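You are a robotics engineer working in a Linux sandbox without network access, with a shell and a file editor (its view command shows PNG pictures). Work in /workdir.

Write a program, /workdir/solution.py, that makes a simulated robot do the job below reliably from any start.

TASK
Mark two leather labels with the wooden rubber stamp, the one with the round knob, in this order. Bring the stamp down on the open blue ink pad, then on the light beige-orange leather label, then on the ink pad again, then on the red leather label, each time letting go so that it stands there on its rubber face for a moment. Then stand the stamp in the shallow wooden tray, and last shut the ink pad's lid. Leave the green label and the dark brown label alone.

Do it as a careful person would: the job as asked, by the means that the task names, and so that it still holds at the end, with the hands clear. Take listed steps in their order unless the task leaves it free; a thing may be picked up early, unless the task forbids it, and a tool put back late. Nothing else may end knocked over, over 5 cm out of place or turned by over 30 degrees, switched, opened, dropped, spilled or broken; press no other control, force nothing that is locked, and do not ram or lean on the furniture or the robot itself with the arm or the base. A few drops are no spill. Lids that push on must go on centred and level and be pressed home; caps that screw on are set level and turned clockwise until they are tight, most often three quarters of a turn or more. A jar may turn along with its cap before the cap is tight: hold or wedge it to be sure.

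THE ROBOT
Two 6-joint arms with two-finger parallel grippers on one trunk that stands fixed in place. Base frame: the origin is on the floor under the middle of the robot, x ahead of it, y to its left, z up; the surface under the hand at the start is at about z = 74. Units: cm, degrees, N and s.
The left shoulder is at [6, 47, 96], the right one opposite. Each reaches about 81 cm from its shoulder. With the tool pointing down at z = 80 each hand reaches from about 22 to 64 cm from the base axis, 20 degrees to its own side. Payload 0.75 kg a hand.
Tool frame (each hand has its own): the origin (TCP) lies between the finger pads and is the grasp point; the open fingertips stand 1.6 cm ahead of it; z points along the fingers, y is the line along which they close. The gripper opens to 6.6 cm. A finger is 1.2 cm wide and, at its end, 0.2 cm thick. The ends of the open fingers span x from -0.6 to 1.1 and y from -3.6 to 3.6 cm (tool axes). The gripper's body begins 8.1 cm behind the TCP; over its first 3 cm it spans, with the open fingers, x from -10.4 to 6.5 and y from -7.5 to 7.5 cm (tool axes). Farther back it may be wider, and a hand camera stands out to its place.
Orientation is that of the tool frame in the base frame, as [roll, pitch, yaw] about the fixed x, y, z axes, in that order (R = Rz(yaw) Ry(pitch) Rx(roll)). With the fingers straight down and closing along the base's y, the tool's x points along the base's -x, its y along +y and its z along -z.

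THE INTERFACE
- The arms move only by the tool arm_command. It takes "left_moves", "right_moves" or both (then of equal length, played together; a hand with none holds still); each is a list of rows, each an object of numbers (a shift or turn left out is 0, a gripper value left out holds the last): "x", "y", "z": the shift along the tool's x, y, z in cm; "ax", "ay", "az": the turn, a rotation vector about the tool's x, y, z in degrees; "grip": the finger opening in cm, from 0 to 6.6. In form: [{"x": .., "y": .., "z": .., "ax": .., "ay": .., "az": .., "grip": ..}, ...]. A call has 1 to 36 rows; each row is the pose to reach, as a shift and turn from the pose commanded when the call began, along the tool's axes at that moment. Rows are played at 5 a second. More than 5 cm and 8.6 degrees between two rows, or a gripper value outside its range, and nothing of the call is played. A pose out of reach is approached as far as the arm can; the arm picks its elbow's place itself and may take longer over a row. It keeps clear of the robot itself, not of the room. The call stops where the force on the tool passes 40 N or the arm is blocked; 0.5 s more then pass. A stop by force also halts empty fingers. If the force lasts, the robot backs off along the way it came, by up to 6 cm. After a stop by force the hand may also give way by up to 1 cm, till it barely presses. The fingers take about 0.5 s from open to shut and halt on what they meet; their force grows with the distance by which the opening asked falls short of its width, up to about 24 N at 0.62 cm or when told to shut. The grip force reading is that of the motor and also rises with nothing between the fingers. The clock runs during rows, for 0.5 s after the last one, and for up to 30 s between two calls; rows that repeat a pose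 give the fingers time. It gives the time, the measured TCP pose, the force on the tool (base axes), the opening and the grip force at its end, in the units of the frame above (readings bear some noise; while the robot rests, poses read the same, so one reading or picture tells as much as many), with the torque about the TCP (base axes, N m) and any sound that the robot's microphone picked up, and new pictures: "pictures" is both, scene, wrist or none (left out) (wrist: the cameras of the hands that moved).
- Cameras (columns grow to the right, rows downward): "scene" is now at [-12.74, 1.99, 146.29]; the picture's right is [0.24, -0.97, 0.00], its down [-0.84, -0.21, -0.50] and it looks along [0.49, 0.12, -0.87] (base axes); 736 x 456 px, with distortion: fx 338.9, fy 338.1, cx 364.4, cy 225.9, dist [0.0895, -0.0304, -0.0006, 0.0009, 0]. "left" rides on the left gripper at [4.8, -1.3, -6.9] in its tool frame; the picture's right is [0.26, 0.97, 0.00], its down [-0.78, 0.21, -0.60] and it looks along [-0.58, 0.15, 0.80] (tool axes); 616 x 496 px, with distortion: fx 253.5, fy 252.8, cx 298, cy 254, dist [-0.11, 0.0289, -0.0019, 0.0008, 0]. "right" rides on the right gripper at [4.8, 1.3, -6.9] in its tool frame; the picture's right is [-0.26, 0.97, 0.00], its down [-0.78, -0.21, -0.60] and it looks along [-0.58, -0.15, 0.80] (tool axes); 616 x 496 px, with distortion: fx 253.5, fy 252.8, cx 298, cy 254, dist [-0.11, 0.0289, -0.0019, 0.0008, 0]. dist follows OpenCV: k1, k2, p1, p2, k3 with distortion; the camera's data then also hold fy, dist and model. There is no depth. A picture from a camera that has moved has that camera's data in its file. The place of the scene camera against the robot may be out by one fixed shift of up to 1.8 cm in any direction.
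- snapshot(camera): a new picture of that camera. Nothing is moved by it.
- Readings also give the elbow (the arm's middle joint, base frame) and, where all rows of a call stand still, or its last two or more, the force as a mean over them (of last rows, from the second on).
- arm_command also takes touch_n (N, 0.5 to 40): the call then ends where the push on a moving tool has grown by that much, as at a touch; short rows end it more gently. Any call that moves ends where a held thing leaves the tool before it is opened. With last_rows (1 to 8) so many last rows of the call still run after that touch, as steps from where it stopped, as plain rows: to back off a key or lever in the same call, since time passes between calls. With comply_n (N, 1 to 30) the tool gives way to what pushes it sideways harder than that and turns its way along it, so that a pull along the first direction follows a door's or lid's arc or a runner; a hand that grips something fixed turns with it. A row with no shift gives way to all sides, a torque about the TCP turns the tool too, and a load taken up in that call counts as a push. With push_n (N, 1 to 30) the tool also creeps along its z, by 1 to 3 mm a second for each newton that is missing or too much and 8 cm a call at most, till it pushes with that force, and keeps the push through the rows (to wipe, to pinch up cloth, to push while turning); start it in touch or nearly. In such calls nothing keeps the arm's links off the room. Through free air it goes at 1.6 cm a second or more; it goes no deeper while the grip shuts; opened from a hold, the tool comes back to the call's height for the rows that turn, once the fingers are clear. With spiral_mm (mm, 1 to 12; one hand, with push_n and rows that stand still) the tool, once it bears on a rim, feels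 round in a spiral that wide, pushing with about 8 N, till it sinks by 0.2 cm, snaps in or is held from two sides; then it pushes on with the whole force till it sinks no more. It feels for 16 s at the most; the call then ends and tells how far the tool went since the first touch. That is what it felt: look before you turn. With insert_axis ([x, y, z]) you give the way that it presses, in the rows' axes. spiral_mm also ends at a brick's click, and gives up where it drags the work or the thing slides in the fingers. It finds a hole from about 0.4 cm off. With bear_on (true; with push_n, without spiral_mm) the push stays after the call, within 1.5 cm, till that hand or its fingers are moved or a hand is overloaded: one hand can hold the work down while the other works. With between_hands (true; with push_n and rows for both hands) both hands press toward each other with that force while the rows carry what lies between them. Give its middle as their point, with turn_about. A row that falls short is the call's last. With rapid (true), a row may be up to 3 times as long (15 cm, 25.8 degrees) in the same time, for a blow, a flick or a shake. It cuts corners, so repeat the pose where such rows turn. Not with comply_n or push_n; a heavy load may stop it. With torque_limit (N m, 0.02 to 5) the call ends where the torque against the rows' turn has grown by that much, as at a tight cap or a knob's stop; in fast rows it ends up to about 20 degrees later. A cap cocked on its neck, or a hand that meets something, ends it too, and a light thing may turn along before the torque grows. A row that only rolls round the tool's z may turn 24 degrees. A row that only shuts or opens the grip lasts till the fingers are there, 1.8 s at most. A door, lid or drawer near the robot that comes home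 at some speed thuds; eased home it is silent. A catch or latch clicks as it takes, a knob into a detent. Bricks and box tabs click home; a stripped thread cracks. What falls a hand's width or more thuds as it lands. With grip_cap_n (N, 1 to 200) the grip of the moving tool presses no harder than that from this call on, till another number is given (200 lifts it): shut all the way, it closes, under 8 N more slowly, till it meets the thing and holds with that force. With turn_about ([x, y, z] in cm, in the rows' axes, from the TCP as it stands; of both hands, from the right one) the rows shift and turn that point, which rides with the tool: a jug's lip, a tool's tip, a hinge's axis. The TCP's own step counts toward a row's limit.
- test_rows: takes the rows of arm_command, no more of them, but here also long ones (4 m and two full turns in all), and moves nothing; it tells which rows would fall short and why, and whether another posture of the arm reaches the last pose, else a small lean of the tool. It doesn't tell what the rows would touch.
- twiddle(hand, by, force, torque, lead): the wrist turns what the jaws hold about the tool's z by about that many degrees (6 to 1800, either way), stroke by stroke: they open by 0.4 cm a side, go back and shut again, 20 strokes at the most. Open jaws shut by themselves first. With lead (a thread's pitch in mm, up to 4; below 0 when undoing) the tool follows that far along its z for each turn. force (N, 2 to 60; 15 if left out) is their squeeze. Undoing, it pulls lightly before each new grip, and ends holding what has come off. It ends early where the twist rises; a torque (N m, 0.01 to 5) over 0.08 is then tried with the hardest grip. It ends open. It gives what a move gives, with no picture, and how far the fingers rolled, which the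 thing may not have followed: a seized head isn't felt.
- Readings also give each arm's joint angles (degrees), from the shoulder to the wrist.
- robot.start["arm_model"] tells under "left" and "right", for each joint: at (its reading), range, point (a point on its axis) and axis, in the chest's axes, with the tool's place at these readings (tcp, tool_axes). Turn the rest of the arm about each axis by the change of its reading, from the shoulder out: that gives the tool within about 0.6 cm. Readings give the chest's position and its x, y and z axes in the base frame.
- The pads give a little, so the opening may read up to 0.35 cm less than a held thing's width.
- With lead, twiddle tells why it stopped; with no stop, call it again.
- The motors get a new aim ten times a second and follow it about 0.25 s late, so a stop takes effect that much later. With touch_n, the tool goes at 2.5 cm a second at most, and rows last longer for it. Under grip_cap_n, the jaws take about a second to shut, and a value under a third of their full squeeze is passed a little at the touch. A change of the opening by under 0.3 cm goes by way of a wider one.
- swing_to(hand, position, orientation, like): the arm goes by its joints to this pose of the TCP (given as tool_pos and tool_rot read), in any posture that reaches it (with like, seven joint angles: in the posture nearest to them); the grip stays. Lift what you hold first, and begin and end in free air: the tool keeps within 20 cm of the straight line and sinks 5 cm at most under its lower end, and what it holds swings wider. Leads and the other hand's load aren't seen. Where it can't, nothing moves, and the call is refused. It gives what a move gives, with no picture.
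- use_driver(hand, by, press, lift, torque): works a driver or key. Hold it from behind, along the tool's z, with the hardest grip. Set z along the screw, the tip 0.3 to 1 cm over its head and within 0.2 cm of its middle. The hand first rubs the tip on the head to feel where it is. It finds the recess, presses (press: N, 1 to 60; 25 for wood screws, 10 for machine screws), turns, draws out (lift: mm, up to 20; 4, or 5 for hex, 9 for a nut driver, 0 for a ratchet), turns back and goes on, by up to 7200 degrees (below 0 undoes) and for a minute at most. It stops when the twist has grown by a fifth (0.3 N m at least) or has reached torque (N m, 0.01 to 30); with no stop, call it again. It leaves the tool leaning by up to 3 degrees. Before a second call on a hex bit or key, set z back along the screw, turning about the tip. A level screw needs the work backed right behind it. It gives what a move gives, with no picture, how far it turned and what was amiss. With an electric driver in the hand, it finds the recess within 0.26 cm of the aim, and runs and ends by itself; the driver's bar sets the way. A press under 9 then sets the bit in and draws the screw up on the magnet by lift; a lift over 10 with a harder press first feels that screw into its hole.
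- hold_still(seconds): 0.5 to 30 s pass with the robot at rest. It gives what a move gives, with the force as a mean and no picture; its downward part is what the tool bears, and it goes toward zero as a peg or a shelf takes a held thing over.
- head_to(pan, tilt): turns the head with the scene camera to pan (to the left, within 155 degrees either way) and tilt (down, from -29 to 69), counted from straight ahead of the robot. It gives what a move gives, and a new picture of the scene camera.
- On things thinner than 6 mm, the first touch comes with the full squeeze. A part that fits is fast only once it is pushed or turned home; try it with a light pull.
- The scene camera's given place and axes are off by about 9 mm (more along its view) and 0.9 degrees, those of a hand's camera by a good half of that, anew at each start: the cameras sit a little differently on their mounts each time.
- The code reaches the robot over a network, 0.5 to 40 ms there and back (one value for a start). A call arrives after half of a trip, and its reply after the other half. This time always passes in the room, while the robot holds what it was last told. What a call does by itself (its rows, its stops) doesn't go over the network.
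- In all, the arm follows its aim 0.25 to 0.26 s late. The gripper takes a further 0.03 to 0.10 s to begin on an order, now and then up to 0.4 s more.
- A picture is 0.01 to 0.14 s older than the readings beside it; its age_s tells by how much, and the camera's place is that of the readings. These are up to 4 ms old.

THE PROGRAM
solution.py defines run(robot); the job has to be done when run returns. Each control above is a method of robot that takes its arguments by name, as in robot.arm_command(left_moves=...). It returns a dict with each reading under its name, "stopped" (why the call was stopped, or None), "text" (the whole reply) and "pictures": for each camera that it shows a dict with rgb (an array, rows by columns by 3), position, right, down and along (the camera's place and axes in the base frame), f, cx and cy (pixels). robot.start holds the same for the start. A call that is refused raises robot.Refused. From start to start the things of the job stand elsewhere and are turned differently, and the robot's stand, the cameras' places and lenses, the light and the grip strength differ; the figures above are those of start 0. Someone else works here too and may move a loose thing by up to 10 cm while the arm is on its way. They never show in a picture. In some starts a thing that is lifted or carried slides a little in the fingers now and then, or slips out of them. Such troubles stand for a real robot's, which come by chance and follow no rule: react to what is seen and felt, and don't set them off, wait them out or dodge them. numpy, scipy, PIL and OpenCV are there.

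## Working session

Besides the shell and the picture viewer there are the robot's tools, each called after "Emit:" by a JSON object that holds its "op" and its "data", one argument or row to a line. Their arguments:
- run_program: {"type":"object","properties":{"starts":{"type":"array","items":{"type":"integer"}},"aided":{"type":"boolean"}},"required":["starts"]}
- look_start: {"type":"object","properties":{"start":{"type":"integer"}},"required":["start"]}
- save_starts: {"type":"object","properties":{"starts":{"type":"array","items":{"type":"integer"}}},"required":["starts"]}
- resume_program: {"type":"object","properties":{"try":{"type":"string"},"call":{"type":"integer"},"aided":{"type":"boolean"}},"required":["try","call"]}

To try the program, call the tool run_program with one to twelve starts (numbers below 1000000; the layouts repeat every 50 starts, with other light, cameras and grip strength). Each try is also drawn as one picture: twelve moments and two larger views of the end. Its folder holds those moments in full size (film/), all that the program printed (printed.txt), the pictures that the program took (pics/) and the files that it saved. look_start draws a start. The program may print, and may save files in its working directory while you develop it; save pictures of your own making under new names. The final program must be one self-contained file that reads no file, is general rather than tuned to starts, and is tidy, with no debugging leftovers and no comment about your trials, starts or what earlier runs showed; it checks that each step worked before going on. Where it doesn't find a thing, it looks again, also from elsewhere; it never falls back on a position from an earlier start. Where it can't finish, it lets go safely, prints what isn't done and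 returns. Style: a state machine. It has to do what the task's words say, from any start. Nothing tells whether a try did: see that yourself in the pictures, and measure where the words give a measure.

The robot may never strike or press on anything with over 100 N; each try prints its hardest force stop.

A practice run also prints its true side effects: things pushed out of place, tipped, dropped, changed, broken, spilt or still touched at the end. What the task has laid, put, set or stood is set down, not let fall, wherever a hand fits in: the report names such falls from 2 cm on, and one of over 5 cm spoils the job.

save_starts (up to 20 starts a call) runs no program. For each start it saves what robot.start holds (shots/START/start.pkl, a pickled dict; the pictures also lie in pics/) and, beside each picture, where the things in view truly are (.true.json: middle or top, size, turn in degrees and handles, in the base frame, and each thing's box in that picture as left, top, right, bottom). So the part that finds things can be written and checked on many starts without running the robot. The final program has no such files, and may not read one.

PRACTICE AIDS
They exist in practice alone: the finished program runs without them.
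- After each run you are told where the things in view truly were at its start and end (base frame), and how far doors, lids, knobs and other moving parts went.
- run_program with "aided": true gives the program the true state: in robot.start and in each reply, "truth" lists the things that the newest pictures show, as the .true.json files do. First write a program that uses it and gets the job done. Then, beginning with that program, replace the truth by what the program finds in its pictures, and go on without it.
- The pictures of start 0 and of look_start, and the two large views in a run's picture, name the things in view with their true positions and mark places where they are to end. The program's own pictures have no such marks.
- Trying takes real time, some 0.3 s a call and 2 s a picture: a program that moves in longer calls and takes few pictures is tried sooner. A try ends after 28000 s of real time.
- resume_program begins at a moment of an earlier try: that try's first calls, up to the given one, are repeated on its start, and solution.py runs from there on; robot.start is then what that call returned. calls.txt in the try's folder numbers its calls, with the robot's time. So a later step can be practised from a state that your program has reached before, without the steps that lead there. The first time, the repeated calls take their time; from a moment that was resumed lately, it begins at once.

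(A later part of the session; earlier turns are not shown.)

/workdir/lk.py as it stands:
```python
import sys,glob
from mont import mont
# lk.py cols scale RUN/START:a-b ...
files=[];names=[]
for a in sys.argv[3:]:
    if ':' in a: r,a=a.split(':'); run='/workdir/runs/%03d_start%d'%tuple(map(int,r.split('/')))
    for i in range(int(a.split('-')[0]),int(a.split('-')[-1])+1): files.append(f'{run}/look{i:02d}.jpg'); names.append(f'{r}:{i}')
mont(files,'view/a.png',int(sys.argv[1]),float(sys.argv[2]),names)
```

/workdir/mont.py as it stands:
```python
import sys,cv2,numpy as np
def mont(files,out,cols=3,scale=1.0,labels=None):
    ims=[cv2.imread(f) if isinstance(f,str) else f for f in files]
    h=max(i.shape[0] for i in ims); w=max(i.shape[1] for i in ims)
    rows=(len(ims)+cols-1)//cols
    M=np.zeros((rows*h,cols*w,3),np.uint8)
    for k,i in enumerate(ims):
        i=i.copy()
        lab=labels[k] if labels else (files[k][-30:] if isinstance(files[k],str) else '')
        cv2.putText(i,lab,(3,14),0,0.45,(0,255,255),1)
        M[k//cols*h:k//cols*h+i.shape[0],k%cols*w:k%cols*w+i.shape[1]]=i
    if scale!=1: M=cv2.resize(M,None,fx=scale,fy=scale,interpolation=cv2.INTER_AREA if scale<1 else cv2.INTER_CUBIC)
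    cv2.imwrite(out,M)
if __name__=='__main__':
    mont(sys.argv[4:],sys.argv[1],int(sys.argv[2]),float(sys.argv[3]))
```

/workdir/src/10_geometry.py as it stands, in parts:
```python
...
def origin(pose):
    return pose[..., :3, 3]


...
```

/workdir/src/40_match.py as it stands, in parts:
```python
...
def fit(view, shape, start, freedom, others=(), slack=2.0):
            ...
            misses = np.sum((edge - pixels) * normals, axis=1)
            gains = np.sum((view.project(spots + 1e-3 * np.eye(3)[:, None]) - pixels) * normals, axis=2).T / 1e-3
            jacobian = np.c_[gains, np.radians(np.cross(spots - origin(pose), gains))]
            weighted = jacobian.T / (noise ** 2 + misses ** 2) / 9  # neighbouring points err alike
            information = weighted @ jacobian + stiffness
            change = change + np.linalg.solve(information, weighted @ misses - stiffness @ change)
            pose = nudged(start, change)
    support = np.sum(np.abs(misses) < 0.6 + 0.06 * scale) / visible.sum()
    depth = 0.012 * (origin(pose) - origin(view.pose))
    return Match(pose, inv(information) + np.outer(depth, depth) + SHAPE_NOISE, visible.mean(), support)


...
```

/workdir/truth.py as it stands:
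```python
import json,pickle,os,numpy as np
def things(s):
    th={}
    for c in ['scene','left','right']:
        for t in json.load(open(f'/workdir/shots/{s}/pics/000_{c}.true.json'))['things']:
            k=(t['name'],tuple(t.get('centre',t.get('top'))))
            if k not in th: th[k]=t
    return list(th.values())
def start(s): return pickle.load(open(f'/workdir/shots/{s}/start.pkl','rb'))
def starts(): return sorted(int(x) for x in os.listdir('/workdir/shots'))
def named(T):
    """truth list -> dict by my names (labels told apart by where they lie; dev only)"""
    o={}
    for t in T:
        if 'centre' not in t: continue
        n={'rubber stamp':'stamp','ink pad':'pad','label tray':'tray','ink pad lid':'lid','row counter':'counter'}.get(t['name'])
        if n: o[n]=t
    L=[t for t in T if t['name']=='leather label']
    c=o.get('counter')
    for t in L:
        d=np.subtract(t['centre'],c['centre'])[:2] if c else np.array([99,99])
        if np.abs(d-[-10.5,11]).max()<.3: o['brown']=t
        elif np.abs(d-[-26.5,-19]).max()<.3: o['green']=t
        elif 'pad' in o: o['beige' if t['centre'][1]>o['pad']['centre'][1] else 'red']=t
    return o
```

```bash
cd /workdir && cat src/70_plan.py
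```

```text
# ---------------------------------------------------------------------------
# Planning
# ---------------------------------------------------------------------------

# seat: where the stamp's foot belongs; play: how far from there it may go; room: the area that the
# foot must keep to; skew: the angle from which it looks askew; near: how close counts as on it.
Station = namedtuple("Station", "seat play room skew near")
ON_LABEL = Station([0, 0, 0.33], (0, 0), (9.0, 9.0), 7, 0.9)
STATIONS = {
    "pad": Station([0, -0.1, 1.3], (1.0, 0), (4.6, 3.6), 20, 2.0),
    "tray": Station([0, 0, 0.45], (2.6, 1.8), (6.0, 3.5), 70, 3.8),
    "beige label": ON_LABEL,
    "red label": ON_LABEL,
}
# grasp: the tool's pose in the stamp's axes; seat: the pose that the stamp is to be given.
Plan = namedtuple("Plan", "cost grasp seat", defaults=(None, None))
Stroke = namedtuple("Stroke", "cost tools")
AJAR = 5.0
HOVER = 3.0
TILTS = (0, 10, 20, 30, 38, 45, 52, 58)
BLOCK_GRASPS = np.array([make_pose(rot_z(end) @ [-2.0, 0, 0.5], tool_rotation(end, tilt)) @ make_pose([-0.9, 0, -1.5])
                         for end in (0, 180) for tilt in (38, 45, 52)])
HAND_OVER_COST = 3.0
DIRECTIONS = tool_rotation(*grid(range(0, 360, 6), range(0, 181, 6)).T)[:, :, 2].T.astype(np.float32)


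def extents(things, sense=1):
    """How far each convex part of (shape, pose) pairs extends in every direction."""
    return np.array([(sense * apply(pose, part).astype(np.float32) @ DIRECTIONS).max(axis=0)
                     for shape, pose in things for part in shape.parts])


def gap(things, obstacles):
    """The least distance between things and obstacles, which are given by their extents."""
    return -float((extents(things, -1)[:, None] + obstacles).min(axis=2).max())


def crowding(clearance):
    return np.inf if clearance < 0.5 else 3 * ramp(clearance, 2.0, 0.5) ** 2


def backed_off(tool):
    return shifted(tool, 1.5 * UP - 5.0 * tool[..., :3, 2])


def jostling(grasp, other):
    """The cost of two hands' nearness while both hold the stamp."""
    if grasp[:3, 2] @ other[:3, 2] > 0.2:
        return np.inf
    return crowding(gap([(hand_shape(AJAR), grasp)], extents([(hand_shape(AJAR), other)])) - 0.3)


def cheapest(costs, surcharge):
    """The index with the least cost plus surcharge, which is slow to work out, and that sum."""
    best, least = None, np.inf
    for flat in np.argsort(costs, axis=None):
        index = np.unravel_index(flat, costs.shape)
        if costs[index] >= least - 0.1:
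            break
        total = costs[index] + surcharge(*index)
        if total < least:
            best, least = index, total
    return best, least


class Planner:
    """Chooses one arm's postures and routes among the things as they now stand."""

    def __init__(self, world, arm):
        self.world, self.arm = world, arm
        self.other = next(other for other in world.arms.values() if other is not arm)
        self.fixtures = extents([(ROBOT_BASE, np.eye(4))] + [
            (world.shape(name), world.pose(name)) for name in ("pad", "tray") if name in world.known])
        self._crowdings = {}

    def _crowding(self, tool, stamp):
        """The cost of a hand's nearness to things as it takes or leaves the stamp."""
        key = (tool.round(2) + 0.0).tobytes()
        if key not in self._crowdings:
            hand = hand_shape(AJAR)
            floor = min(apply(tool, part)[:, 2].min() for part in hand.parts[2:]) - TABLE_Z - 1.0
            self._crowdings[key] = crowding(min(floor, gap([(hand, tool), (hand, backed_off(tool))], self.fixtures)))
        if np.isinf(self._crowdings[key]):
            return np.inf
        return self._crowdings[key] + min(crowding(gap([(SHAPES["stamp"], shifted(stamp, HOVER * UP))],
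                                                       self.fixtures)), 10)

    def seats(self, name):
        """Poses for the stamp in a station's axes, and what speaks against each."""
        station = STATIONS[name]
        options = grid(around(station.play[0], 1.3), around(station.play[1], 1.0), range(0, 360, 5))
        spans = np.abs(rot_z(options[:, 2])[:, :2, :2]) @ [3.1, 1.6]
        options = options[np.all(np.abs(options[:, :2]) + spans <= station.room, axis=1)]
        askew = np.abs(wrap(options[:, 2], 180)) / station.skew
        costs = np.minimum(askew, askew ** 2) + (norm(options[:, :2], axis=1) / 1.4) ** 2
        return make_pose(options * [1, 1, 0] + station.seat, rot_z(options[:, 2])), costs

    def grasps(self):
        """Poses for the tool in the stamp's axes, and what speaks against each."""
        stamp = self.world.pose("stamp")
        if lean(stamp[:3, 2]) < 30:
            headings, tilts = grid(range(0, 360, 5), TILTS).T
            return make_pose(KNOB, tool_rotation(headings, tilts)), ((tilts - 8) / 35) ** 2
        headings, tilts = grid(bearing(stamp[2, :3]) + np.array([0, 180]), around(60, 5)).T
        grasps = make_pose(KNOB, tool_rotation(headings, tilts)) @ make_pose([0, 0, -0.4])
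        return grasps, np.where(lean(-(stamp @ grasps)[:, :3, 2]) < 60, (tilts / 60) ** 2, np.inf)

    def pickups(self):
        """The grasps that are possible where the stamp now is, and their costs."""
        stamp = self.world.pose("stamp")
        grasps, costs = self.grasps()
        costs = costs + strain(self.arm.solve(stamp @ grasps))
        costs += [self._crowding(stamp @ grasp, stamp) if np.isfinite(cost) else 0
                  for grasp, cost in zip(grasps, costs)]
        return grasps[np.isfinite(costs)], costs[np.isfinite(costs)]

    def delivery(self, name, grasps, grasp_costs=0.0, slack=0.0):
        """The best of some grasps and the best seat for setting the stamp on a station."""
        seats, seat_costs = self.seats(name)
        stamps = self.world.pose(name) @ seats
        tools = stamps[:, None] @ grasps
        costs = seat_costs[:, None] + grasp_costs + strain(self.arm.solve(tools), slack)
        best, cost = cheapest(costs, lambda seat, grasp: self._crowding(tools[seat, grasp], stamps[seat]))
        return Plan(cost, grasps[best[1]], seats[best[0]]) if best else Plan(np.inf)

    def takeovers(self, name):
        """What it costs the other hand to set the stamp on a station, for each grasp on the block."""
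        planner = Planner(self.world, self.other)
        return np.array([planner.delivery(name, grasp[None]).cost for grasp in BLOCK_GRASPS])

    def transfer(self, name):
        """The best way of taking the stamp to a station; a plan without a seat needs the other hand."""
        grasps, costs = self.pickups()
        if not len(grasps):
            return Plan(np.inf)
        direct = self.delivery(name, grasps, costs)
        if direct.cost < 2 * HAND_OVER_COST:
            return direct
        best, cost = cheapest(costs[:, None] + self.takeovers(name) + HAND_OVER_COST,
                              lambda own, other: jostling(grasps[own], BLOCK_GRASPS[other]))
        return Plan(cost, grasps[best[0]]) if cost < direct.cost else direct

    def meeting(self, name):
        """Where to hold out the stamp, and the other hand's grasp for taking it on to a station."""
        hold = inv(self.world.stamp)
        grasp_costs = self.takeovers(name) + [jostling(hold, grasp) for grasp in BLOCK_GRASPS]
        x, y, height, slant, turn = grid(range(28, 53, 4), range(-20, 21, 4), [HOVER, 6, 10, 14], [0, 15, 30],
                                         range(0, 360, 10)).T
        stamps = make_pose(np.c_[x, y, TABLE_Z + height], rot_y(-slant) @ rot_z(turn))
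        costs = strain(self.arm.solve(stamps @ hold)) + 0.4 * height + slant / 15
        for _, pose in self.world.things("stamp"):
            costs += 2 * ramp(np.hypot(x - pose[0, 3], y - pose[1, 3]), 12, 4)
        stamps, costs = stamps[np.isfinite(costs)], costs[np.isfinite(costs)]
        tools = stamps[:, None] @ BLOCK_GRASPS

        def surcharge(place, grasp):
            return sum(self._crowding(tool, stamps[place]) for tool in (stamps[place] @ hold, tools[place, grasp]))

        best, cost = cheapest(costs[:, None] + grasp_costs + strain(self.other.solve(tools)), surcharge)
        return Plan(cost, BLOCK_GRASPS[best[1]], stamps[best[0]]) if best else Plan(np.inf)

    def bare_patch(self):
        """A pose for the held stamp on the nearest bare part of the table."""
        x, y, turn = grid(range(24, 53, 3), range(-39, 40, 3), range(0, 360, 15)).T
        stamps = make_pose(np.c_[x, y, np.full(len(x), TABLE_Z)], rot_z(turn))
        tools = stamps @ inv(self.world.stamp)
        patch = grid(around(4, 1), around(4, 1), [0])

        def surcharge(index):
            bare = self.world.views["scene"].colour_at("white", apply(stamps[index], patch)).mean()
            return 100 * (1 - bare) + self._crowding(tools[index], stamps[index])

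        best, _ = cheapest(strain(self.arm.solve(tools), slack=7) + 0.05 * distance(tools, self.arm.pose), surcharge)
        if best is None:
            raise Setback("there is no room to put the stamp down")
        return stamps[best]

    def load(self, tool):
        """The hand and what it holds, with the tool at a pose."""
        held = [(SHAPES["stamp"], tool @ self.world.stamp)] if self.world.holder is self.arm else []
        return [(self.arm.shape, tool), *held]

    def lookout(self, name, tool):
        """A tool pose near the given one from which neither hand nor stamp hides a thing."""
        view = copy(self.world.views[self.arm.side])
        shifts = grid(around(9, 3), around(9, 3), [HOVER + 1, HOVER + 4, HOVER + 8])
        tools = shifted(tool, shifts)
        costs = (0.15 * norm(shifts, axis=1) + 0.08 * distance(tools, self.arm.pose)
                 + 0.3 * strain(self.arm.solve(tools), slack=7))
        shape, pose = self.world.shape(name), self.world.pose(name)

        def surcharge(index):
            view.pose = tools[index] @ view.mount
            load = self.load(tools[index])
            points = apply(pose, view.outline(shape, pose, 60)[0])
            hidden = 1 - view.in_sight(points, load + self.world.things(name, "stamp")).mean()
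            return 8 * ramp(hidden, 0 if STATIONS[name] is ON_LABEL else 0.35, 1) + crowding(gap(load, self.fixtures) - 0.7)

        best, _ = cheapest(costs, surcharge)
        return tools[best] if best else shifted(tool, HOVER * UP)

    def route(self, goal):
        """Postures that lead to the goal's, on the lowest way that is clear."""
        arm, world = self.arm, self.world
        others = [(self.other.shape, self.other.pose)]
        if world.holder is not arm and "stamp" in world.known:
            others.append((SHAPES["stamp"], world.pose("stamp")))
        obstacles = np.vstack([self.fixtures, extents([(CLUTTER, np.eye(4)), *others])])
        ends = np.array([arm.joints, goal])
        tools = arm.forward(ends)
        end_gaps = np.array([gap(self.load(tool), obstacles) for tool in tools])
        routes = []
        for level in origin(tools)[:, 2].max() + np.array([-np.inf, 0, 2.5, 5, 7.5, 10, 13, 17]):
            raised = [arm.solve_near(shifted(tool, (level - origin(tool)[2]) * UP), joints)
                      for tool, joints in zip(tools, ends) if level > origin(tool)[2] + 0.5]
            stops = [ends[0], *raised, goal]
            path = [joints for leg in zip(stops, stops[1:]) for joints in arm.between(*leg, 2.2)]
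            spare = min(gap(self.load(tool), obstacles) - min(2.0, *(end_gaps - 0.4 + 0.1 * distance(tools, tool)))
                        for tool in arm.forward(np.array(path)))
            if spare >= 0:
                return path
            routes.append((spare, path))
        spare, path = max(routes, key=lambda route: route[0])
        if spare < -1.0:
            raise Setback(f"the {arm.side} arm has no clear way")
        return path

    def lid_stroke(self):
        """Tool poses, in the pad's axes, that push the lid over along its arc with shut fingers."""
        world = self.world
        angles = np.arange(world.lid_angle + 22, 25 if world.lid_angle > 50 else -6, -5.5)
        spokes = rot_x(-angles) @ -LEFTWARD
        slopes = rot_x(-np.minimum(angles, 90))
        arc = HINGE + LID_LENGTH * spokes + slopes @ [0, 2.1, 1.0]
        places, headings, tilts = grid([0, -3.5, 3.5], range(0, 360, 10), TILTS[:6]).T
        tips = make_pose(arc + places[:, None, None] * AHEAD, tool_rotation(headings, tilts)[:, None])
        strokes = world.pose("pad") @ tips @ make_pose([-0.3, 0, -1.5])
        costs = strain(self.arm.solve(strokes)).max(axis=1) + (tilts / 25) ** 2 + np.abs(places)
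        hand, rest = hand_shape(0.0), extents([(ROBOT_BASE, np.eye(4)), *world.things("pad")])

        def surcharge(index):
            stroke = strokes[index]
            return (crowding(gap([(hand, stroke[0]), (hand, shifted(stroke[0], HOVER * UP))], self.fixtures))
                    + crowding(gap([(hand, tool) for tool in stroke[::4]], rest)))

        best, cost = cheapest(costs, surcharge)
        return Stroke(cost, best and inv(world.pose("pad")) @ strokes[best])
```

```bash
cd /workdir && cat src/80_job.py; cat dev/wrap.py; cat dev/rerun.py; cat dev/ed.py; cat tr.sh; ls dev
```

```text
# ---------------------------------------------------------------------------
# The job
# ---------------------------------------------------------------------------

STEPS = ("pad", "beige label", "pad", "red label", "tray")


class State(Enum):
    PREPARE = auto()
    SURVEY = auto()
    APPROACH = auto()
    GRASP = auto()
    HAND_OVER = auto()
    CARRY = auto()
    SET_DOWN = auto()
    LET_STAND = auto()
    PUT_ASIDE = auto()
    SHUT_LID = auto()
    CHECK_END = auto()
    RECOVER = auto()
    GIVE_UP = auto()
    DONE = auto()


def has_moved(before, after):
    return distance(before, after) > 1.5 or angle_between(before, after) > 12


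class Job:
    """The state machine. Each state has a method of its name, which returns the next state."""

    MOST_SETBACKS = 14
    MOST_STATES = 160

    def __init__(self, robot):
        self.link = Link(robot)
        self.arms = {side: Arm(self.link, side) for side in SIDES}
        self.world = World(self.link, self.arms)
        self.arm = self.arms["right"]
        self.step = 0
        self.plan = None

    def run(self):
        state, setbacks = State.PREPARE, 0
        for count in itertools.count():
            try:
                state = getattr(self, state.name.lower())()
            except Setback as setback:
                print(f"{state.name}: {setback}")
                state, setbacks = State.RECOVER, setbacks + 1
            if state is State.DONE:
                return
            if setbacks > self.MOST_SETBACKS or count > self.MOST_STATES:
                state = State.GIVE_UP

    @property
    def station(self):
        return STEPS[self.step]

    @property
    def planner(self):
        return Planner(self.world, self.arm)

    # States

    def prepare(self):
        """Look over the table with all cameras, and take the hands aside."""
        self.link.call("head_to", pan=3, tilt=50)
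        for arm in self.arms.values():
            if arm.opening < OPEN - 0.1:
                arm.grip(OPEN)
        for camera in CAMERAS:
            self.world.look(camera, set(SHAPES) - self.world.known)
        self._park(*self.arms.values())
        self.world.look("scene", set(SHAPES) - self.world.known)
        return State.SURVEY

    def survey(self):
        """Find what is needed and not known, and take up the job where it stands."""
        if not self._find(*{"pad", "stamp", *STEPS[self.step:]} - self.world.known):
            return State.GIVE_UP
        if self.step == len(STEPS):
            return State.SHUT_LID if self.world.lid_angle else State.CHECK_END
        return State.CARRY if self.world.holder else State.APPROACH

    def approach(self):
        """Choose hand and grasp for the next step, and bring the hand before the knob."""
        world = self.world
        if STATIONS[self.station] is ON_LABEL and not self._stamp_on("pad"):
            self.step -= 1  # a stamp that has stood elsewhere needs fresh ink
        self.arm, self.plan = self._best_arm(lambda planner: planner.transfer(self.station))
        if self.plan.grasp is None:
            raise Setback(f"no hand can take the stamp to the {self.station}")
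        self._clear_the_way()
        planned = world.pose("stamp")
        self._travel(self.arm, backed_off(planned @ self.plan.grasp))
        if not self._sees("stamp") or has_moved(planned, world.pose("stamp")):
            return State.SURVEY
        return State.GRASP

    def grasp(self):
        """Shut the fingers on the knob, and lift."""
        self._take_hold(self.plan.grasp)
        self.arm.glide(shifted(self.arm.pose, (HOVER + 0.5) * UP))
        self._check_hold()
        return State.HAND_OVER if self.plan.seat is None else State.CARRY

    def hand_over(self):
        """Hold the stamp out, and let the other hand take it by the block."""
        giver, taker = self.arm, self.planner.other
        meeting = self.planner.meeting(self.station)
        if meeting.seat is None:
            return State.PUT_ASIDE
        taker.grip(AJAR)
        self._travel(giver, meeting.seat @ inv(self.world.stamp))
        self._check_hold()
        self.arm = taker
        self._travel(taker, backed_off(self.world.pose("stamp") @ meeting.grasp))
        if "stamp" not in self.world.look(taker.side, {"stamp"}):
            raise Setback("the other hand does not see the stamp")
        self._take_hold(meeting.grasp)
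        self._let_go(giver)
        self._park(giver)
        self._check_hold()
        return State.CARRY

    def carry(self):
        """Take the stamp close to its station, and look at both."""
        if not self._choose_seat():
            return State.HAND_OVER
        planned = self._seated_tool()
        self._travel(self.arm, self.planner.lookout(self.station, planned))
        if self.station not in self._check_hold(self.station) and not self._find(self.station):
            return State.GIVE_UP
        return State.CARRY if has_moved(planned, self._seated_tool()) else State.SET_DOWN

    def set_down(self):
        """Hold the stamp level over its seat, and lower it till it bears."""
        if not self._choose_seat():
            return State.HAND_OVER
        arm, planned = self.arm, self._seated_tool()
        self._travel(arm, shifted(planned, HOVER * UP))
        arm.settle(shifted(planned, 1.2 * UP))
        for _ in range(3):
            self._check_hold()
            planned, earlier = self._seated_tool(), planned
            if has_moved(planned, earlier):
                arm.glide(shifted(arm.pose, HOVER * UP))
                return State.CARRY
            arm.settle(shifted(planned, 0.8 * UP))
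            if distance(planned, earlier) < 0.4:
                break
        arm.lower(planned)
        self._check_hold()
        if not self._stamp_on(self.station, margin=0.25):
            raise Setback("the stamp came down off its seat")
        return State.LET_STAND

    def let_stand(self):
        """Let go, draw back, and see that the stamp stands where it should."""
        self._let_go(self.arm)
        self.link.call("hold_still", seconds=1.0)
        if not self._find("stamp") or not self._stamp_on(self.station):
            raise Setback(f"the stamp does not stand on the {self.station}")
        print(f"The stamp stood on the {self.station}.")
        self.step += 1
        return State.SURVEY

    def put_aside(self):
        """Stand the stamp on a bare patch of the table."""
        tool = self.planner.bare_patch() @ inv(self.world.stamp)
        self._travel(self.arm, shifted(tool, HOVER * UP))
        self.arm.lower(tool)
        self._let_go(self.arm)
        self._sees("stamp")
        return State.SURVEY

    def shut_lid(self):
        """Push the lid over from behind."""
        world = self.world
        self.arm, stroke = self._best_arm(Planner.lid_stroke)
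        if stroke.tools is None:
            raise Setback("no hand can get behind the lid")
        arm, planned = self.arm, world.pose("pad")
        self._clear_the_way()
        self._travel(arm, shifted(planned @ stroke.tools[len(stroke.tools) // 2], 7 * UP))
        if not self._find("pad") or has_moved(planned, world.pose("pad")):
            return State.SURVEY
        arm.grip(0.0)
        first, *rest = world.pose("pad") @ stroke.tools
        self._travel(arm, shifted(first, 6 * UP))
        arm.settle(first)
        arm.trace(rest)
        world.lid_angle = 0
        arm.glide(shifted(backed_off(arm.pose), 4 * UP), stride=2.0)
        arm.grip(AJAR)
        return State.CHECK_END

    def check_end(self):
        """See that the lid is shut and the stamp still in the tray, and take the hands clear."""
        if not any(self.world.measure_lid(camera) for camera in self._viewpoints()):
            return State.GIVE_UP
        if not self._find("stamp") or not self._stamp_on("tray"):
            self.step = STEPS.index("tray")
            raise Setback("the stamp no longer stands in the tray")
        if self.world.lid_angle:
            raise Setback("the lid is not shut")
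        self._park(*self.arms.values())
        print("The lid is shut, and the job is done.")
        return State.DONE

    def recover(self):
        """Get the working hand free, and find out what became of the stamp."""
        world = self.world
        self.link.call("hold_still", seconds=1.0)
        if world.holder and world.holder.opening < 1.0:
            self._let_go(world.holder)
        if world.holder is self.arm:
            self.arm.glide(shifted(self.arm.pose, 1.5 * UP))
        else:
            self._let_go(self.arm)
        if world.holder:
            self.arm = world.holder
            self._park(self.planner.other)
            self._check_hold()
        else:
            self._sees("stamp")
        return State.SURVEY

    def give_up(self):
        """Let go safely, and tell what is left to do."""
        with suppress(Setback):
            if self.world.holder:
                self.arm = self.world.holder
                self._park(self.planner.other)
                self.put_aside()
            self._park(*self.arms.values())
        print("Not done:", ", ".join([f"stamp on the {name}" for name in STEPS[self.step:]] + ["lid seen shut"]))
        return State.DONE

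    # Moving

    def _travel(self, arm, tool):
        arm.follow(Planner(self.world, arm).route(arm.solve(tool)))

    def _park(self, *arms):
        for arm in arms:
            rest = make_pose([33, 46 * arm.outward, 98], tool_rotation(-50 * arm.outward, 0))
            if distance(arm.pose, rest) > 4:
                self._travel(arm, rest)

    def _clear_the_way(self):
        self._park(self.planner.other)
        if abs(self.arm.opening - AJAR) > 0.3:
            self.arm.grip(AJAR)

    def _take_hold(self, grasp):
        """Centre the working hand on a grasp by sight, and shut its fingers."""
        world, arm = self.world, self.arm
        for _ in range(3):
            planned = world.pose("stamp")
            arm.settle(planned @ grasp)
            if "stamp" not in world.look(arm.side, {"stamp"}) or has_moved(planned, world.pose("stamp")):
                raise Setback("the stamp is not between the fingers")
            if distance(arm.pose, world.pose("stamp") @ grasp) < 0.3:
                break
        arm.grip(0.0)
        if not 2.2 < arm.opening < 3.5:
            raise Setback("the fingers missed the stamp")
        world.hand_stamp_to(arm)

    def _let_go(self, arm):
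        if self.world.holder is arm:
            self.world.hand_stamp_to(None)
        arm.grip(AJAR)
        arm.glide(backed_off(arm.pose))

    # Choosing

    def _best_arm(self, make_plan):
        plans = {arm: make_plan(Planner(self.world, arm)) for arm in self.arms.values()}
        arm = min(plans, key=lambda arm: plans[arm].cost + 0.5 * (arm is not self.arm))
        return arm, plans[arm]

    def _choose_seat(self):
        self.plan = self.planner.delivery(self.station, inv(self.world.stamp)[None], slack=7)
        return self.plan.seat is not None

    def _seated_tool(self):
        return self.world.pose(self.station) @ self.plan.seat @ inv(self.world.stamp)

    # Looking

    def _viewpoints(self):
        """Bring one camera after another into place, and name it."""
        yield self.arm.side
        yield "scene"
        with suppress(Setback):
            self.arm.glide(shifted(backed_off(self.arm.pose), 7 * UP), stride=2.0)
            yield self.arm.side
        self._park(*self.arms.values())
        yield "scene"
        for place, heading in (([30, 26, 98], -30), ([46, 22, 98], -20), ([34, 14, 98], -80), ([44, 6, 98], -40)):
            for arm in self.arms.values():
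                if arm is not self.world.holder:
                    self._travel(arm, make_pose(np.multiply(place, [1, arm.outward, 1]),
                                                tool_rotation(heading * arm.outward, 0)))
                    yield arm.side
                    self._park(arm)

    def _find(self, *names):
        """Look for things till all have been seen, and tell whether they have."""
        missing, viewpoints = set(names), self._viewpoints()
        while missing and (camera := next(viewpoints, None)):
            missing -= self.world.look(camera, missing)
        self._park(self.planner.other)
        self.world.known -= missing
        for name in missing:
            print(f"The {name} was not found.")
        return not missing

    def _sees(self, name):
        """Look for a thing with the working hand; if it isn't seen, its place is forgotten."""
        if name not in self.world.look(self.arm.side, {name}):
            self.world.known.discard(name)
        return name in self.world.known

    def _check_hold(self, *wanted):
        """See how the stamp sits in the fingers, and name the things seen."""
        if self.arm.opening < 1.0:
            raise Setback("the stamp has left the fingers")
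        return self.world.look(self.arm.side, {"stamp", *wanted})

    def _stamp_on(self, name, margin=0.0):
        stamp, station = inv(self.world.pose(name)) @ self.world.pose("stamp"), STATIONS[name]
        offset = origin(stamp) - station.seat
        return norm(offset[:2]) < station.near - margin and abs(offset[2]) < 0.8 and lean(stamp[:3, 2]) < 8


def run(robot):
    Job(robot).run()


# ---- development logging (not part of the final program) ----
import pickle, traceback, copy as _cp, time as _time
np.set_printoptions(precision=2, suppress=True, linewidth=220)
_LOG = []; _LOOKS = []; _T = open('trace.txt', 'w')
def _p(*a): print(*a, file=_T, flush=True)
_call = Link.call
def _call2(self, control, **kw):
    r = _call(self, control, **kw); _LOG.append((control, kw, r))
    for l in r['text'].split('\n'):
        if 'heard' in l or 'reach' in l: _p('     !!', len(_LOG), l[:300])
    if r.get('stopped'): _p('     !! stopped', len(_LOG), r['stopped'])
    return r
Link.call = _call2
_look = World.look
def _look2(self, camera, wanted=()):
    before = _cp.deepcopy(dict(filter=(self.filter.state, self.filter.covariance), known=self.known, lid_angle=self.lid_angle, stamp=self.stamp))
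    self._notes = []
    seen = _look(self, camera, wanted); r = _LOG[-1][2]; v = self.views[camera]
    rd = {k: x for k, x in self.link.readings.items() if k not in ('pictures', 'truth')}
    _LOOKS.append(dict(call=len(_LOG), camera=camera, wanted=set(wanted), before=before, holder=self.holder and self.holder.side, picture=r['pictures'][camera], readings=rd, truth=r.get('truth'), seen=seen, pose=v.pose, error=self.filter.value(camera), poses={n: self.pose(n) for n in self.known}))
    line = f"  look {len(_LOOKS)-1} c{len(_LOG)} {camera} {' '.join(self._notes)} err {self.filter.value(camera)[-6:].round(1)}"
    if 'stamp' in seen and camera != 'scene':
        h = inv(self.arms[camera].pose) @ self.pose('stamp'); line += f" knob {apply(h, KNOB)} lean {lean(self.pose('stamp')[:3,2]):.1f} z {self.pose('stamp')[2,3]:.2f}"
    st = [t for t in r.get('truth') or [] if t['name'] == 'rubber stamp']
    if st and 'stamp' in self.known: line += f" | true {st[0]['centre']} tilt {st[0]['tilt']} d {apply(self.pose('stamp'), KNOB) - st[0]['handles'][0]}"
    _p(line)
    I = np.clip(v.image[..., ::-1] * 220, 0, 255).astype(np.uint8).copy()
    for n in self.known:
        for q in v.outline(self.shape(n), self.pose(n), 200)[1]:
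            if np.abs(q).max() < 5000: cv2.circle(I, tuple(np.round(q).astype(int)), 0, (0, 255, 0) if n in seen else (255, 0, 255), -1)
    cv2.imwrite(f'look{len(_LOOKS)-1:02d}.jpg', I if camera == 'scene' else I[::-1, ::-1])
    return seen
World.look = _look2
def _note(fn, tag):
    def g(self, camera, name, *a, **k):
        m = fn(self, camera, name, *a, **k)
        if m.visible > .25 or tag: self._notes.append(f"{tag}{name[:2]}{m.visible*9.9:.0f}/{m.support*100:.0f}")
        return m
    return g
World._track = _note(World._track, ''); World._seek = _note(World._seek, 'S:')
def _state(name):
    fn = getattr(Job, name)
    def g(self):
        _p(f"{name.upper()} step {self.step} c{len(_LOG)} t{self.link.readings['time_s']} {self.arm.side} q {self.arm.joints.round(0)} w {self.arm.opening}")
        try: return fn(self)
        except Setback as e: _p('  SETBACK', e); raise
    setattr(Job, name, g)
for _s in State:
    if _s is not State.DONE: _state(_s.name.lower())
_follow = Arm.follow
def _follow2(self, path, in_touch=False):
    _follow(self, path, in_touch); d = difference(self.pose, self.forward(path[-1]))
    _p(f"    move c{len(_LOG)} {self.side} n{len(path)} to {origin(self.pose).round(1)} miss {d[:3]} {norm(d[3:]):.1f} dq {(self.joints - path[-1]).round(1)} F {self.link.readings[self.side + '_force']}")
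Arm.follow = _follow2
_on = Job._stamp_on
def _on2(self, name, **a):
    r = _on(self, name, **a)
    if 'stamp' in self.world.known:
        s = inv(self.world.pose(name)) @ self.world.pose('stamp'); line = f"  on {name} {r} {origin(s)} yaw {wrap(bearing(s[:,0]),180):.0f} lean {lean(s[:3,2]):.1f}"
        st = [t for t in _LOOKS[-1]['truth'] or [] if t['name'] == 'rubber stamp']
        if st:
            c = [t for l in _LOOKS[::-1] for t in l['truth'] if t['name'] in ('leather label', 'ink pad', 'label tray') and 'centre' in t and norm(np.subtract(t['centre'], st[0]['centre'])[:2]) < 4.5]
            if c: line += f" | TRUE {np.subtract(st[0]['centre'], c[0]['centre'])[:2]} foot {st[0]['foot_top_z'][0]} yaw {wrap(st[0]['yaw'] - c[0]['yaw'], 180)} tilt {st[0]['tilt']}"
        _p(line)
    return r
Job._stamp_on = _on2
def run(robot):
    t0 = _time.time()
    try: Job(robot).run()
    except Exception: traceback.print_exc(); _p(traceback.format_exc())
    finally:
        print('looks', len(_LOOKS), 'calls', len(_LOG), 'real', round(_time.time() - t0))
        for l in _LOOKS: l['picture'] = dict(l['picture'], rgb=cv2.imencode('.png', l['picture']['rgb'])[1])
        pickle.dump(dict(looks=_LOOKS, calls=[(c, k, {a: b for a, b in r.items() if a != 'pictures'}) for c, k, r in _LOG]), open('log.pkl', 'wb'))
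exec(open('/workdir/dev/replay.py').read())
# runs the present World over all the looks of a logged run; prints errors against the truth
def true_poses(run):
    L=log(run)['looks']; out={}
    for l in L:
        for n,p in l['poses'].items():
            if n=='stamp': continue
            for t in l['truth'] or []:
                if t['name']=={'pad':'ink pad','tray':'label tray'}.get(n,'leather label') and 'centre' in t and norm(np.subtract(t['centre'][:2],origin(p)[:2]))<2:
                    yaw=bearing(p[:,0])+wrap(t['yaw']-bearing(p[:,0]),180); out.setdefault(n,make_pose([*t['centre'][:2],TABLE_Z],rot_z(yaw)))
    return out
_upd=Filter.update
def upd(self,names,*a):
    r=_upd(self,names,*a)
    if not r: self.rejected=getattr(self,'rejected',[])+[names[0][:3]]
    return r
Filter.update=upd
def rerun(run,upto=None):
    L=log(run)['looks']; f=Fake(L[0]); j=Job(f); w=j.world
    for i,l in enumerate(L[:upto]):
        h=j.arms.get(l['holder'])
        if h is not w.holder and w.stamp is not None: w.hand_stamp_to(h)
        f.l=l; j.link.readings=l['readings']; w.notes=''; w.last={}; w.filter.rejected=[]; w.lid_angle=min(l['before']['lid_angle'],L[min(i+1,len(L)-1)]['before']['lid_angle'])
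        seen=w.look(l['camera'],l['wanted']|({'stamp'}&l['seen']))
        yield i,l,j,w,seen
if __name__=='__main__':
  V='-v' in sys.argv
  for run in [a for a in sys.argv[1:] if '/' in a]:
    T=true_poses(run); E=[]; O=[]; t0=time.time(); miss=[]; rej=[]; tl=[]
    for i,l,j,w,seen in rerun(run):
        st=[t for t in l['truth'] or [] if t['name']=='rubber stamp']; line=f"{i} {l['camera']} {w.notes} {w.filter.rejected or ''}"
        miss+=[f'{i}{n[:2]}' for n in l['wanted']-seen if n not in BYSTANDERS]; rej+=[f'{i}{n}' for n in w.filter.rejected]
        if st and 'stamp' in seen:
            near=min((n for n in STATIONS if n in T and n in w.known),key=lambda n:distance(T[n],w.pose('stamp')))
            d=apply(w.pose('stamp'),[0,0,3.9])-st[0]['centre']-(origin(w.pose(near))-origin(T[near])); line+=f" d {d} lean {lean(w.pose('stamp')[:3,2]):.1f}/{st[0]['tilt']}"
            if l['camera']!='scene' and distance(T[near],w.pose('stamp'))<3 and 'stamp' in l['seen']:
                E.append(d); tl.append(lean(w.pose('stamp')[:3,2])-st[0]['tilt']); O.append(apply(l['poses']['stamp'],[0,0,3.9])-st[0]['centre']-(origin(l['poses'][near])-origin(T[near])))
        if V: print(line,flush=True)
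    print(run,'rms',np.sqrt(np.mean(np.square(E),0)),'max',np.abs(E).max(0),'logged',np.sqrt(np.mean(np.square(O),0)),'tilt %.1f'%np.abs(tl).max(),'unseen',*miss,'rejected',*rej,f'{time.time()-t0:.0f}s',flush=True)
def sub(f,a,b):
    import glob
    f=glob.glob(f'/workdir/src/{f}*')[0] if '/' not in f else f
    s=open(f).read(); assert s.count(a)==1,(f,a,s.count(a)); open(f,'w').write(s.replace(a,b))
def cut(f,a,b,new):
    "replace from the start of a up to the start of b"
    import glob
    f=glob.glob(f'/workdir/src/{f}*')[0] if '/' not in f else f
    s=open(f).read(); assert s.count(a)==1,(a,s.count(a)); i=s.index(a); j=s.index(b,i+1) if b else len(s); open(f,'w').write(s[:i]+new+s[j:])
#!/bin/bash
# tr.sh RUN START [pattern]  : compact trace
grep -v "^    move" /workdir/runs/$(printf %03d $1)_start$2/trace.txt | sed -E 's/ err \[[^]]*\]//; s/ +/ /g; s/\[ /[/g; s/ \]/]/g' | cut -c1-${W:-170}
arm1.py
base0.py
c_seek.py
ed.py
errmodel.py
jointba.py
kin0.py
load.py
mkplaces.py
par.json
places.pkl
replay.py
rerun.py
sg_10_0.pkl
sg_10_27.pkl
sg_10_33.pkl
sg_8_13.pkl
sg_9_1.pkl
sg_9_3.pkl
sg_9_4.pkl
shapeba.py
shapefit.py
shapes_par.py
sightings.py
t_edge.py
t_false.py
t_plan.py
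t_seek.py
t_tray.py
t_true.py
t_world.py
wrap.py
```

```bash
cd /workdir && export OMP_NUM_THREADS=1 OPENBLAS_NUM_THREADS=1 && cat dev/replay.py dev/t_world.py dev/load.py && python - <<'E'
from dev.ed import *
sub('40',"depth = 0.012 * (origin(pose) - origin(view.pose))","depth = np.pad(0.012 * (origin(pose) - origin(view.pose)), (0, 3))")
E
(python dev/rerun.py 9/1 9/3 8/13 9/7 > /tmp/r1.txt 2>&1 & python dev/rerun.py 10/27 10/33 10/0 > /tmp/r2.txt 2>&1; wait); cat /tmp/r1.txt /tmp/r2.txt
```

```text
exec(open('/workdir/dev/load.py').read())
import copy as _cp
class Fake:
    Refused=KeyError
    def __init__(s,l): s.start=l['readings']; s.l=l
    def snapshot(s,camera): return {'pictures':{camera:dict(s.l['picture'],rgb=cv2.imdecode(s.l['picture']['rgb'],1))}}
_C={}
def log(run):
    if run not in _C: _C.clear(); _C[run]=pickle.load(open('/workdir/runs/%03d_start%d/log.pkl'%tuple(map(int,run.split('/'))),'rb'))
    return _C[run]
def restore(run,i):
    l=log(run)['looks'][i]; j=Job(Fake(l)); w=j.world; b=_cp.deepcopy(l['before'])
    w.filter.state,w.filter.covariance=b.pop('filter'); w.__dict__.update(b); w.holder=j.arms.get(l['holder'])
    for h in SIDES: j.arms[h].error=w.filter.value(h)
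    return j,w,l
def _note(fn, tag):
    def g(self, camera, name, *a, **k):
        m = fn(self, camera, name, *a, **k); self.last=getattr(self,'last',{}); self.last[tag+name]=m
        if m.visible > .25 or tag: self.notes=getattr(self,'notes','')+(f" {tag}{name[:2]}{m.visible*9.9:.0f}/{m.support*100:.0f}")
        return m
    return g
World._track = _note(World._track, ''); World._seek = _note(World._seek, 'S:')
def relook(run,i):
    j,w,l=restore(run,i); seen=w.look(l['camera'],l['wanted']); return j,w,l,seen
def cropat(I,v,p,r,Z,out=400):
    x,y=((v.project(p)+.5)*Z).astype(int); r=int(r*v.scale(p)*Z); I=cv2.copyMakeBorder(I,1500,1500,1500,1500,0)
    return cv2.resize(I[y+1500-r:y+1500+r,x+1500-r:x+1500+r],(out,out),interpolation=cv2.INTER_CUBIC)
exec(open('/workdir/dev/load.py').read())
class Fake:
    Refused=KeyError
    def __init__(s,d): s.start=d
    def snapshot(s,camera): return {'pictures':{camera:s.start['pictures'][camera]}}
def make(s):
    j=Job(Fake(truth.start(s))); w=j.world; seen=[]
    for c in CAMERAS: seen.append(''.join(n[:2] for n in sorted(w.look(c,set(SHAPES)-w.known))))
    return j,seen
if __name__=='__main__':
  for s in map(int,sys.argv[1:]) if sys.argv[1:] else truth.starts():
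    t0=time.time(); j,seen=make(s); w=j.world; N=tnamed(truth.things(s)); line=f'{s:2d} {seen}'.ljust(52)
    for k in SHAPES:
        if k in w.known and k in N:
            df=difference(w.pose(k),tpose(N[k])); line+=f' {k[:2]} {norm(df[:3]):.1f},{wrap(df[5],180):2.0f}'
        else: line+=f' {k[:2]} {"?" if k in w.known else "-"}     '
    print(line,*[w.mount_errors.get(h) for h in SIDES],f'{time.time()-t0:.1f}s',flush=True)
    mont([draw(w.views[c],w.things(),1) for c in CAMERAS],f'view/w{s}.png',3,1,CAMERAS)
import sys,pickle,json,os,glob,time
sys.path.insert(0,'/workdir')
for _f in sorted(glob.glob('/workdir/src/*.py')): exec(compile(open(_f).read(),_f,'exec'))
import truth
from mont import mont
np.set_printoptions(precision=2,suppress=True,linewidth=200)
def tpose(t): return make_pose([*t['centre'][:2],t['foot_top_z'][0]],rot_z(t['yaw']))
def tnamed(T): return {(k+' label' if k in('red','green','brown','beige') else k):v for k,v in truth.named(T).items()}
def draw(v,items,Z=2):
    I=cv2.resize(np.clip(v.image[...,::-1]*220,0,255).astype(np.uint8),None,fx=Z,fy=Z,interpolation=cv2.INTER_CUBIC)
    for sh,p in items:
        for q in v.outline(sh,p,200)[1]:
            if np.abs(q).max()<5000: cv2.circle(I,tuple(((q+.5)*Z).astype(int)),0,(0,255,0),-1)
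    return I
9/1 rms [0.04 0.06 0.08] max [0.11 0.15 0.22] logged [0.04 0.07 0.1 ] tilt 2.4 unseen 0tr 1tr 2tr 3tr 41pa rejected 14s
9/3 rms [0.04 0.04 0.04] max [0.09 0.08 0.08] logged [0.04 0.04 0.06] tilt 0.7 unseen 39pa rejected 10s
8/13 rms [0.05 0.08 0.1 ] max [0.1  0.18 0.23] logged [1.21 0.45 0.34] tilt 1.5 unseen 44st 46st 47st 49st 51st 52st 53st 55st 56st 58st rejected 26s
9/7 rms [0.05 0.05 0.06] max [0.07 0.08 0.1 ] logged [0.08 0.09 0.06] tilt 1.4 unseen 15be rejected 6s
10/27 rms [0.08 0.05 0.08] max [0.17 0.08 0.18] logged [0.17 0.09 0.22] tilt 2.5 unseen 47st 49st 50st 52st 55st 57st 60st rejected 18s
10/33 rms [0.08 0.03 0.07] max [0.22 0.06 0.13] logged [0.11 0.09 0.07] tilt 2.7 unseen 50st 51st 56st 57st 58st 59st 60st 62st rejected 24s
10/0 rms [0.08 0.07 0.12] max [0.21 0.18 0.26] logged [0.16 0.39 0.31] tilt 4.6 unseen 48st 50st 51st 55st 57st 73st 75st 76st 78st 81st 83st 86st rejected 26s
```

```bash
cd /workdir && export OMP_NUM_THREADS=1 OPENBLAS_NUM_THREADS=1 && (python dev/rerun.py -v 10/27 | tail -n +42 | sed -E 's/ +/ /g' | cut -c1-150 & python dev/rerun.py -v 10/0 > /tmp/r0.txt; wait); sed -n 44,64p /tmp/r0.txt | sed -E 's/ +/ /g' | cut -c1-150; python lk.py 4 0.6 10/27:45-52
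```

```text
41 left tr5/82 gr10/82 br9/98 be4/80 st8/84 d [-0.08 0.07 -0.06] lean 1.7/4
42 left tr4/76 gr10/57 br5/100 gr10/57 st9/81 d [-0.01 0.07 -0.05] lean 0.5/3
43 left pa6/75 tr6/85 re6/0 gr10/94 br10/94 be10/100 re5/0 st9/92 d [-0.03 0.05 -0.06] lean 0.2/0
44 left pa10/98 re10/100 
45 left pa10/100 re10/100 
46 left pa10/86 re10/100 
47 left pa10/82 re10/100 S:st0/0 
48 scene pa10/94 tr9/99 re10/100 gr10/100 br10/100 be10/100 st10/73 d [ 0.17 0.13 -0.28] lean 0.1/0
49 left pa10/87 re10/100 S:st0/0 
50 left pa10/88 re10/100 S:st0/0 
51 scene pa10/94 tr9/99 re10/100 gr10/100 br10/100 be10/100 st10/75 d [ 0.04 0.07 -0.08] lean 0.0/0
52 left pa10/98 re10/100 be3/100 be3/100 S:st4/48 
53 scene pa10/94 tr9/98 re10/100 gr10/100 br10/100 be10/100 st10/69 d [ 0.07 0.1 -0.08] lean 0.1/0
54 left tr10/100 gr10/100 br6/91 be10/100 st10/69 d [ 0.32 -0.04 -0.38] lean 1.0/0
55 right re10/100 gr4/50 be8/98 gr4/50 S:st5/55 
56 left pa10/96 tr5/100 gr4/100 br10/99 be10/100 st4/87 d [-0.08 0.14 -0.06] lean 0.0/0
57 right pa10/97 re10/100 S:st0/0 
58 left pa8/97 tr6/100 gr9/97 br5/100 be10/100 st7/91 d [-0.11 0.08 -0.08] lean 0.1/0
59 right pa8/92 tr9/100 re10/100 gr10/100 br10/100 be10/100 st10/86 d [-0.05 -0.19 0.01] lean 0.2/0
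60 left pa10/100 re10/100 gr9/99 br10/98 be10/100 S:st6/54 
61 right pa8/100 tr5/100 re8/100 gr10/100 st7/91 d [-0.03 -0.07 0.03] lean 0.1/0
10/27 rms [0.08 0.05 0.08] max [0.17 0.08 0.18] logged [0.17 0.09 0.22] tilt 2.5 unseen 47st 49st 50st 52st 55st 57st 60st rejected 17s
43 left tr4/71 re4/0 gr4/95 re4/0 st7/85 d [-0.07 0.14 -0.09] lean 5.4/10
44 left tr3/80 br3/98 st8/90 d [-0.01 0.04 -0.12] lean 3.6/3
45 left pa4/94 tr5/90 re4/0 gr10/97 br10/98 be10/100 re4/0 st9/90 d [-0.01 0.06 -0.13] lean 0.3/0
46 left pa10/99 re6/100 gr10/98 
47 left pa10/99 re10/100 gr6/100 
48 left pa10/99 re10/100 gr6/100 S:st0/0 
49 scene pa10/99 tr9/98 re10/100 gr10/100 br10/95 be10/100 st10/81 d [ 0.02 0.05 -0.09] lean 0.1/0
50 left pa10/100 re10/100 gr9/99 S:st0/0 
51 left pa10/100 re9/100 gr9/100 S:st0/0 
52 scene pa10/99 tr9/98 re10/100 gr10/100 br10/97 be10/100 st10/84 d [ 0.02 0.05 -0.08] lean 0.1/0
53 scene pa10/99 tr9/98 re10/100 gr10/100 br10/98 be10/100 st10/85 d [ 0.02 0.06 -0.08] lean 0.1/0
54 left pa6/83 tr9/100 gr3/0 br3/62 be10/100 gr3/0 br3/62 st10/92 d [ 0.49 -0.01 -0.75] lean 1.7/0
55 right re10/100 be7/98 S:st4/69 
56 left pa7/84 tr6/99 re10/100 gr10/98 br10/98 be10/100 st10/89 d [ 0.03 0.26 -0.89] lean 1.6/0
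57 right pa8/98 re10/99 gr6/100 S:st0/0 
58 left pa8/89 tr5/97 re10/100 gr10/100 be10/100 st5/100 d [-0.11 -0.06 0.3 ] lean 0.3/0
59 right pa9/100 tr9/98 re10/98 gr10/100 br10/89 be10/100 st10/82 d [ 0.01 -0.15 -0.01] lean 0.2/0
60 left pa3/93 tr7/100 br9/97 be10/100 pa3/93 st9/94 d [ 0.03 0.03 -0.1 ] lean 0.3/0
61 left pa5/100 tr7/100 br10/98 be7/98 st10/90 d [ 0.08 0.04 -0.14] lean 0.2/0
62 left pa5/98 tr5/100 br10/98 be4/98 st10/97 d [-0.03 0.03 -0.01] lean 0.1/0
63 left tr6/100 br10/98 st7/93 d [ 0.03 0.04 -0.05] lean 0.6/0
```

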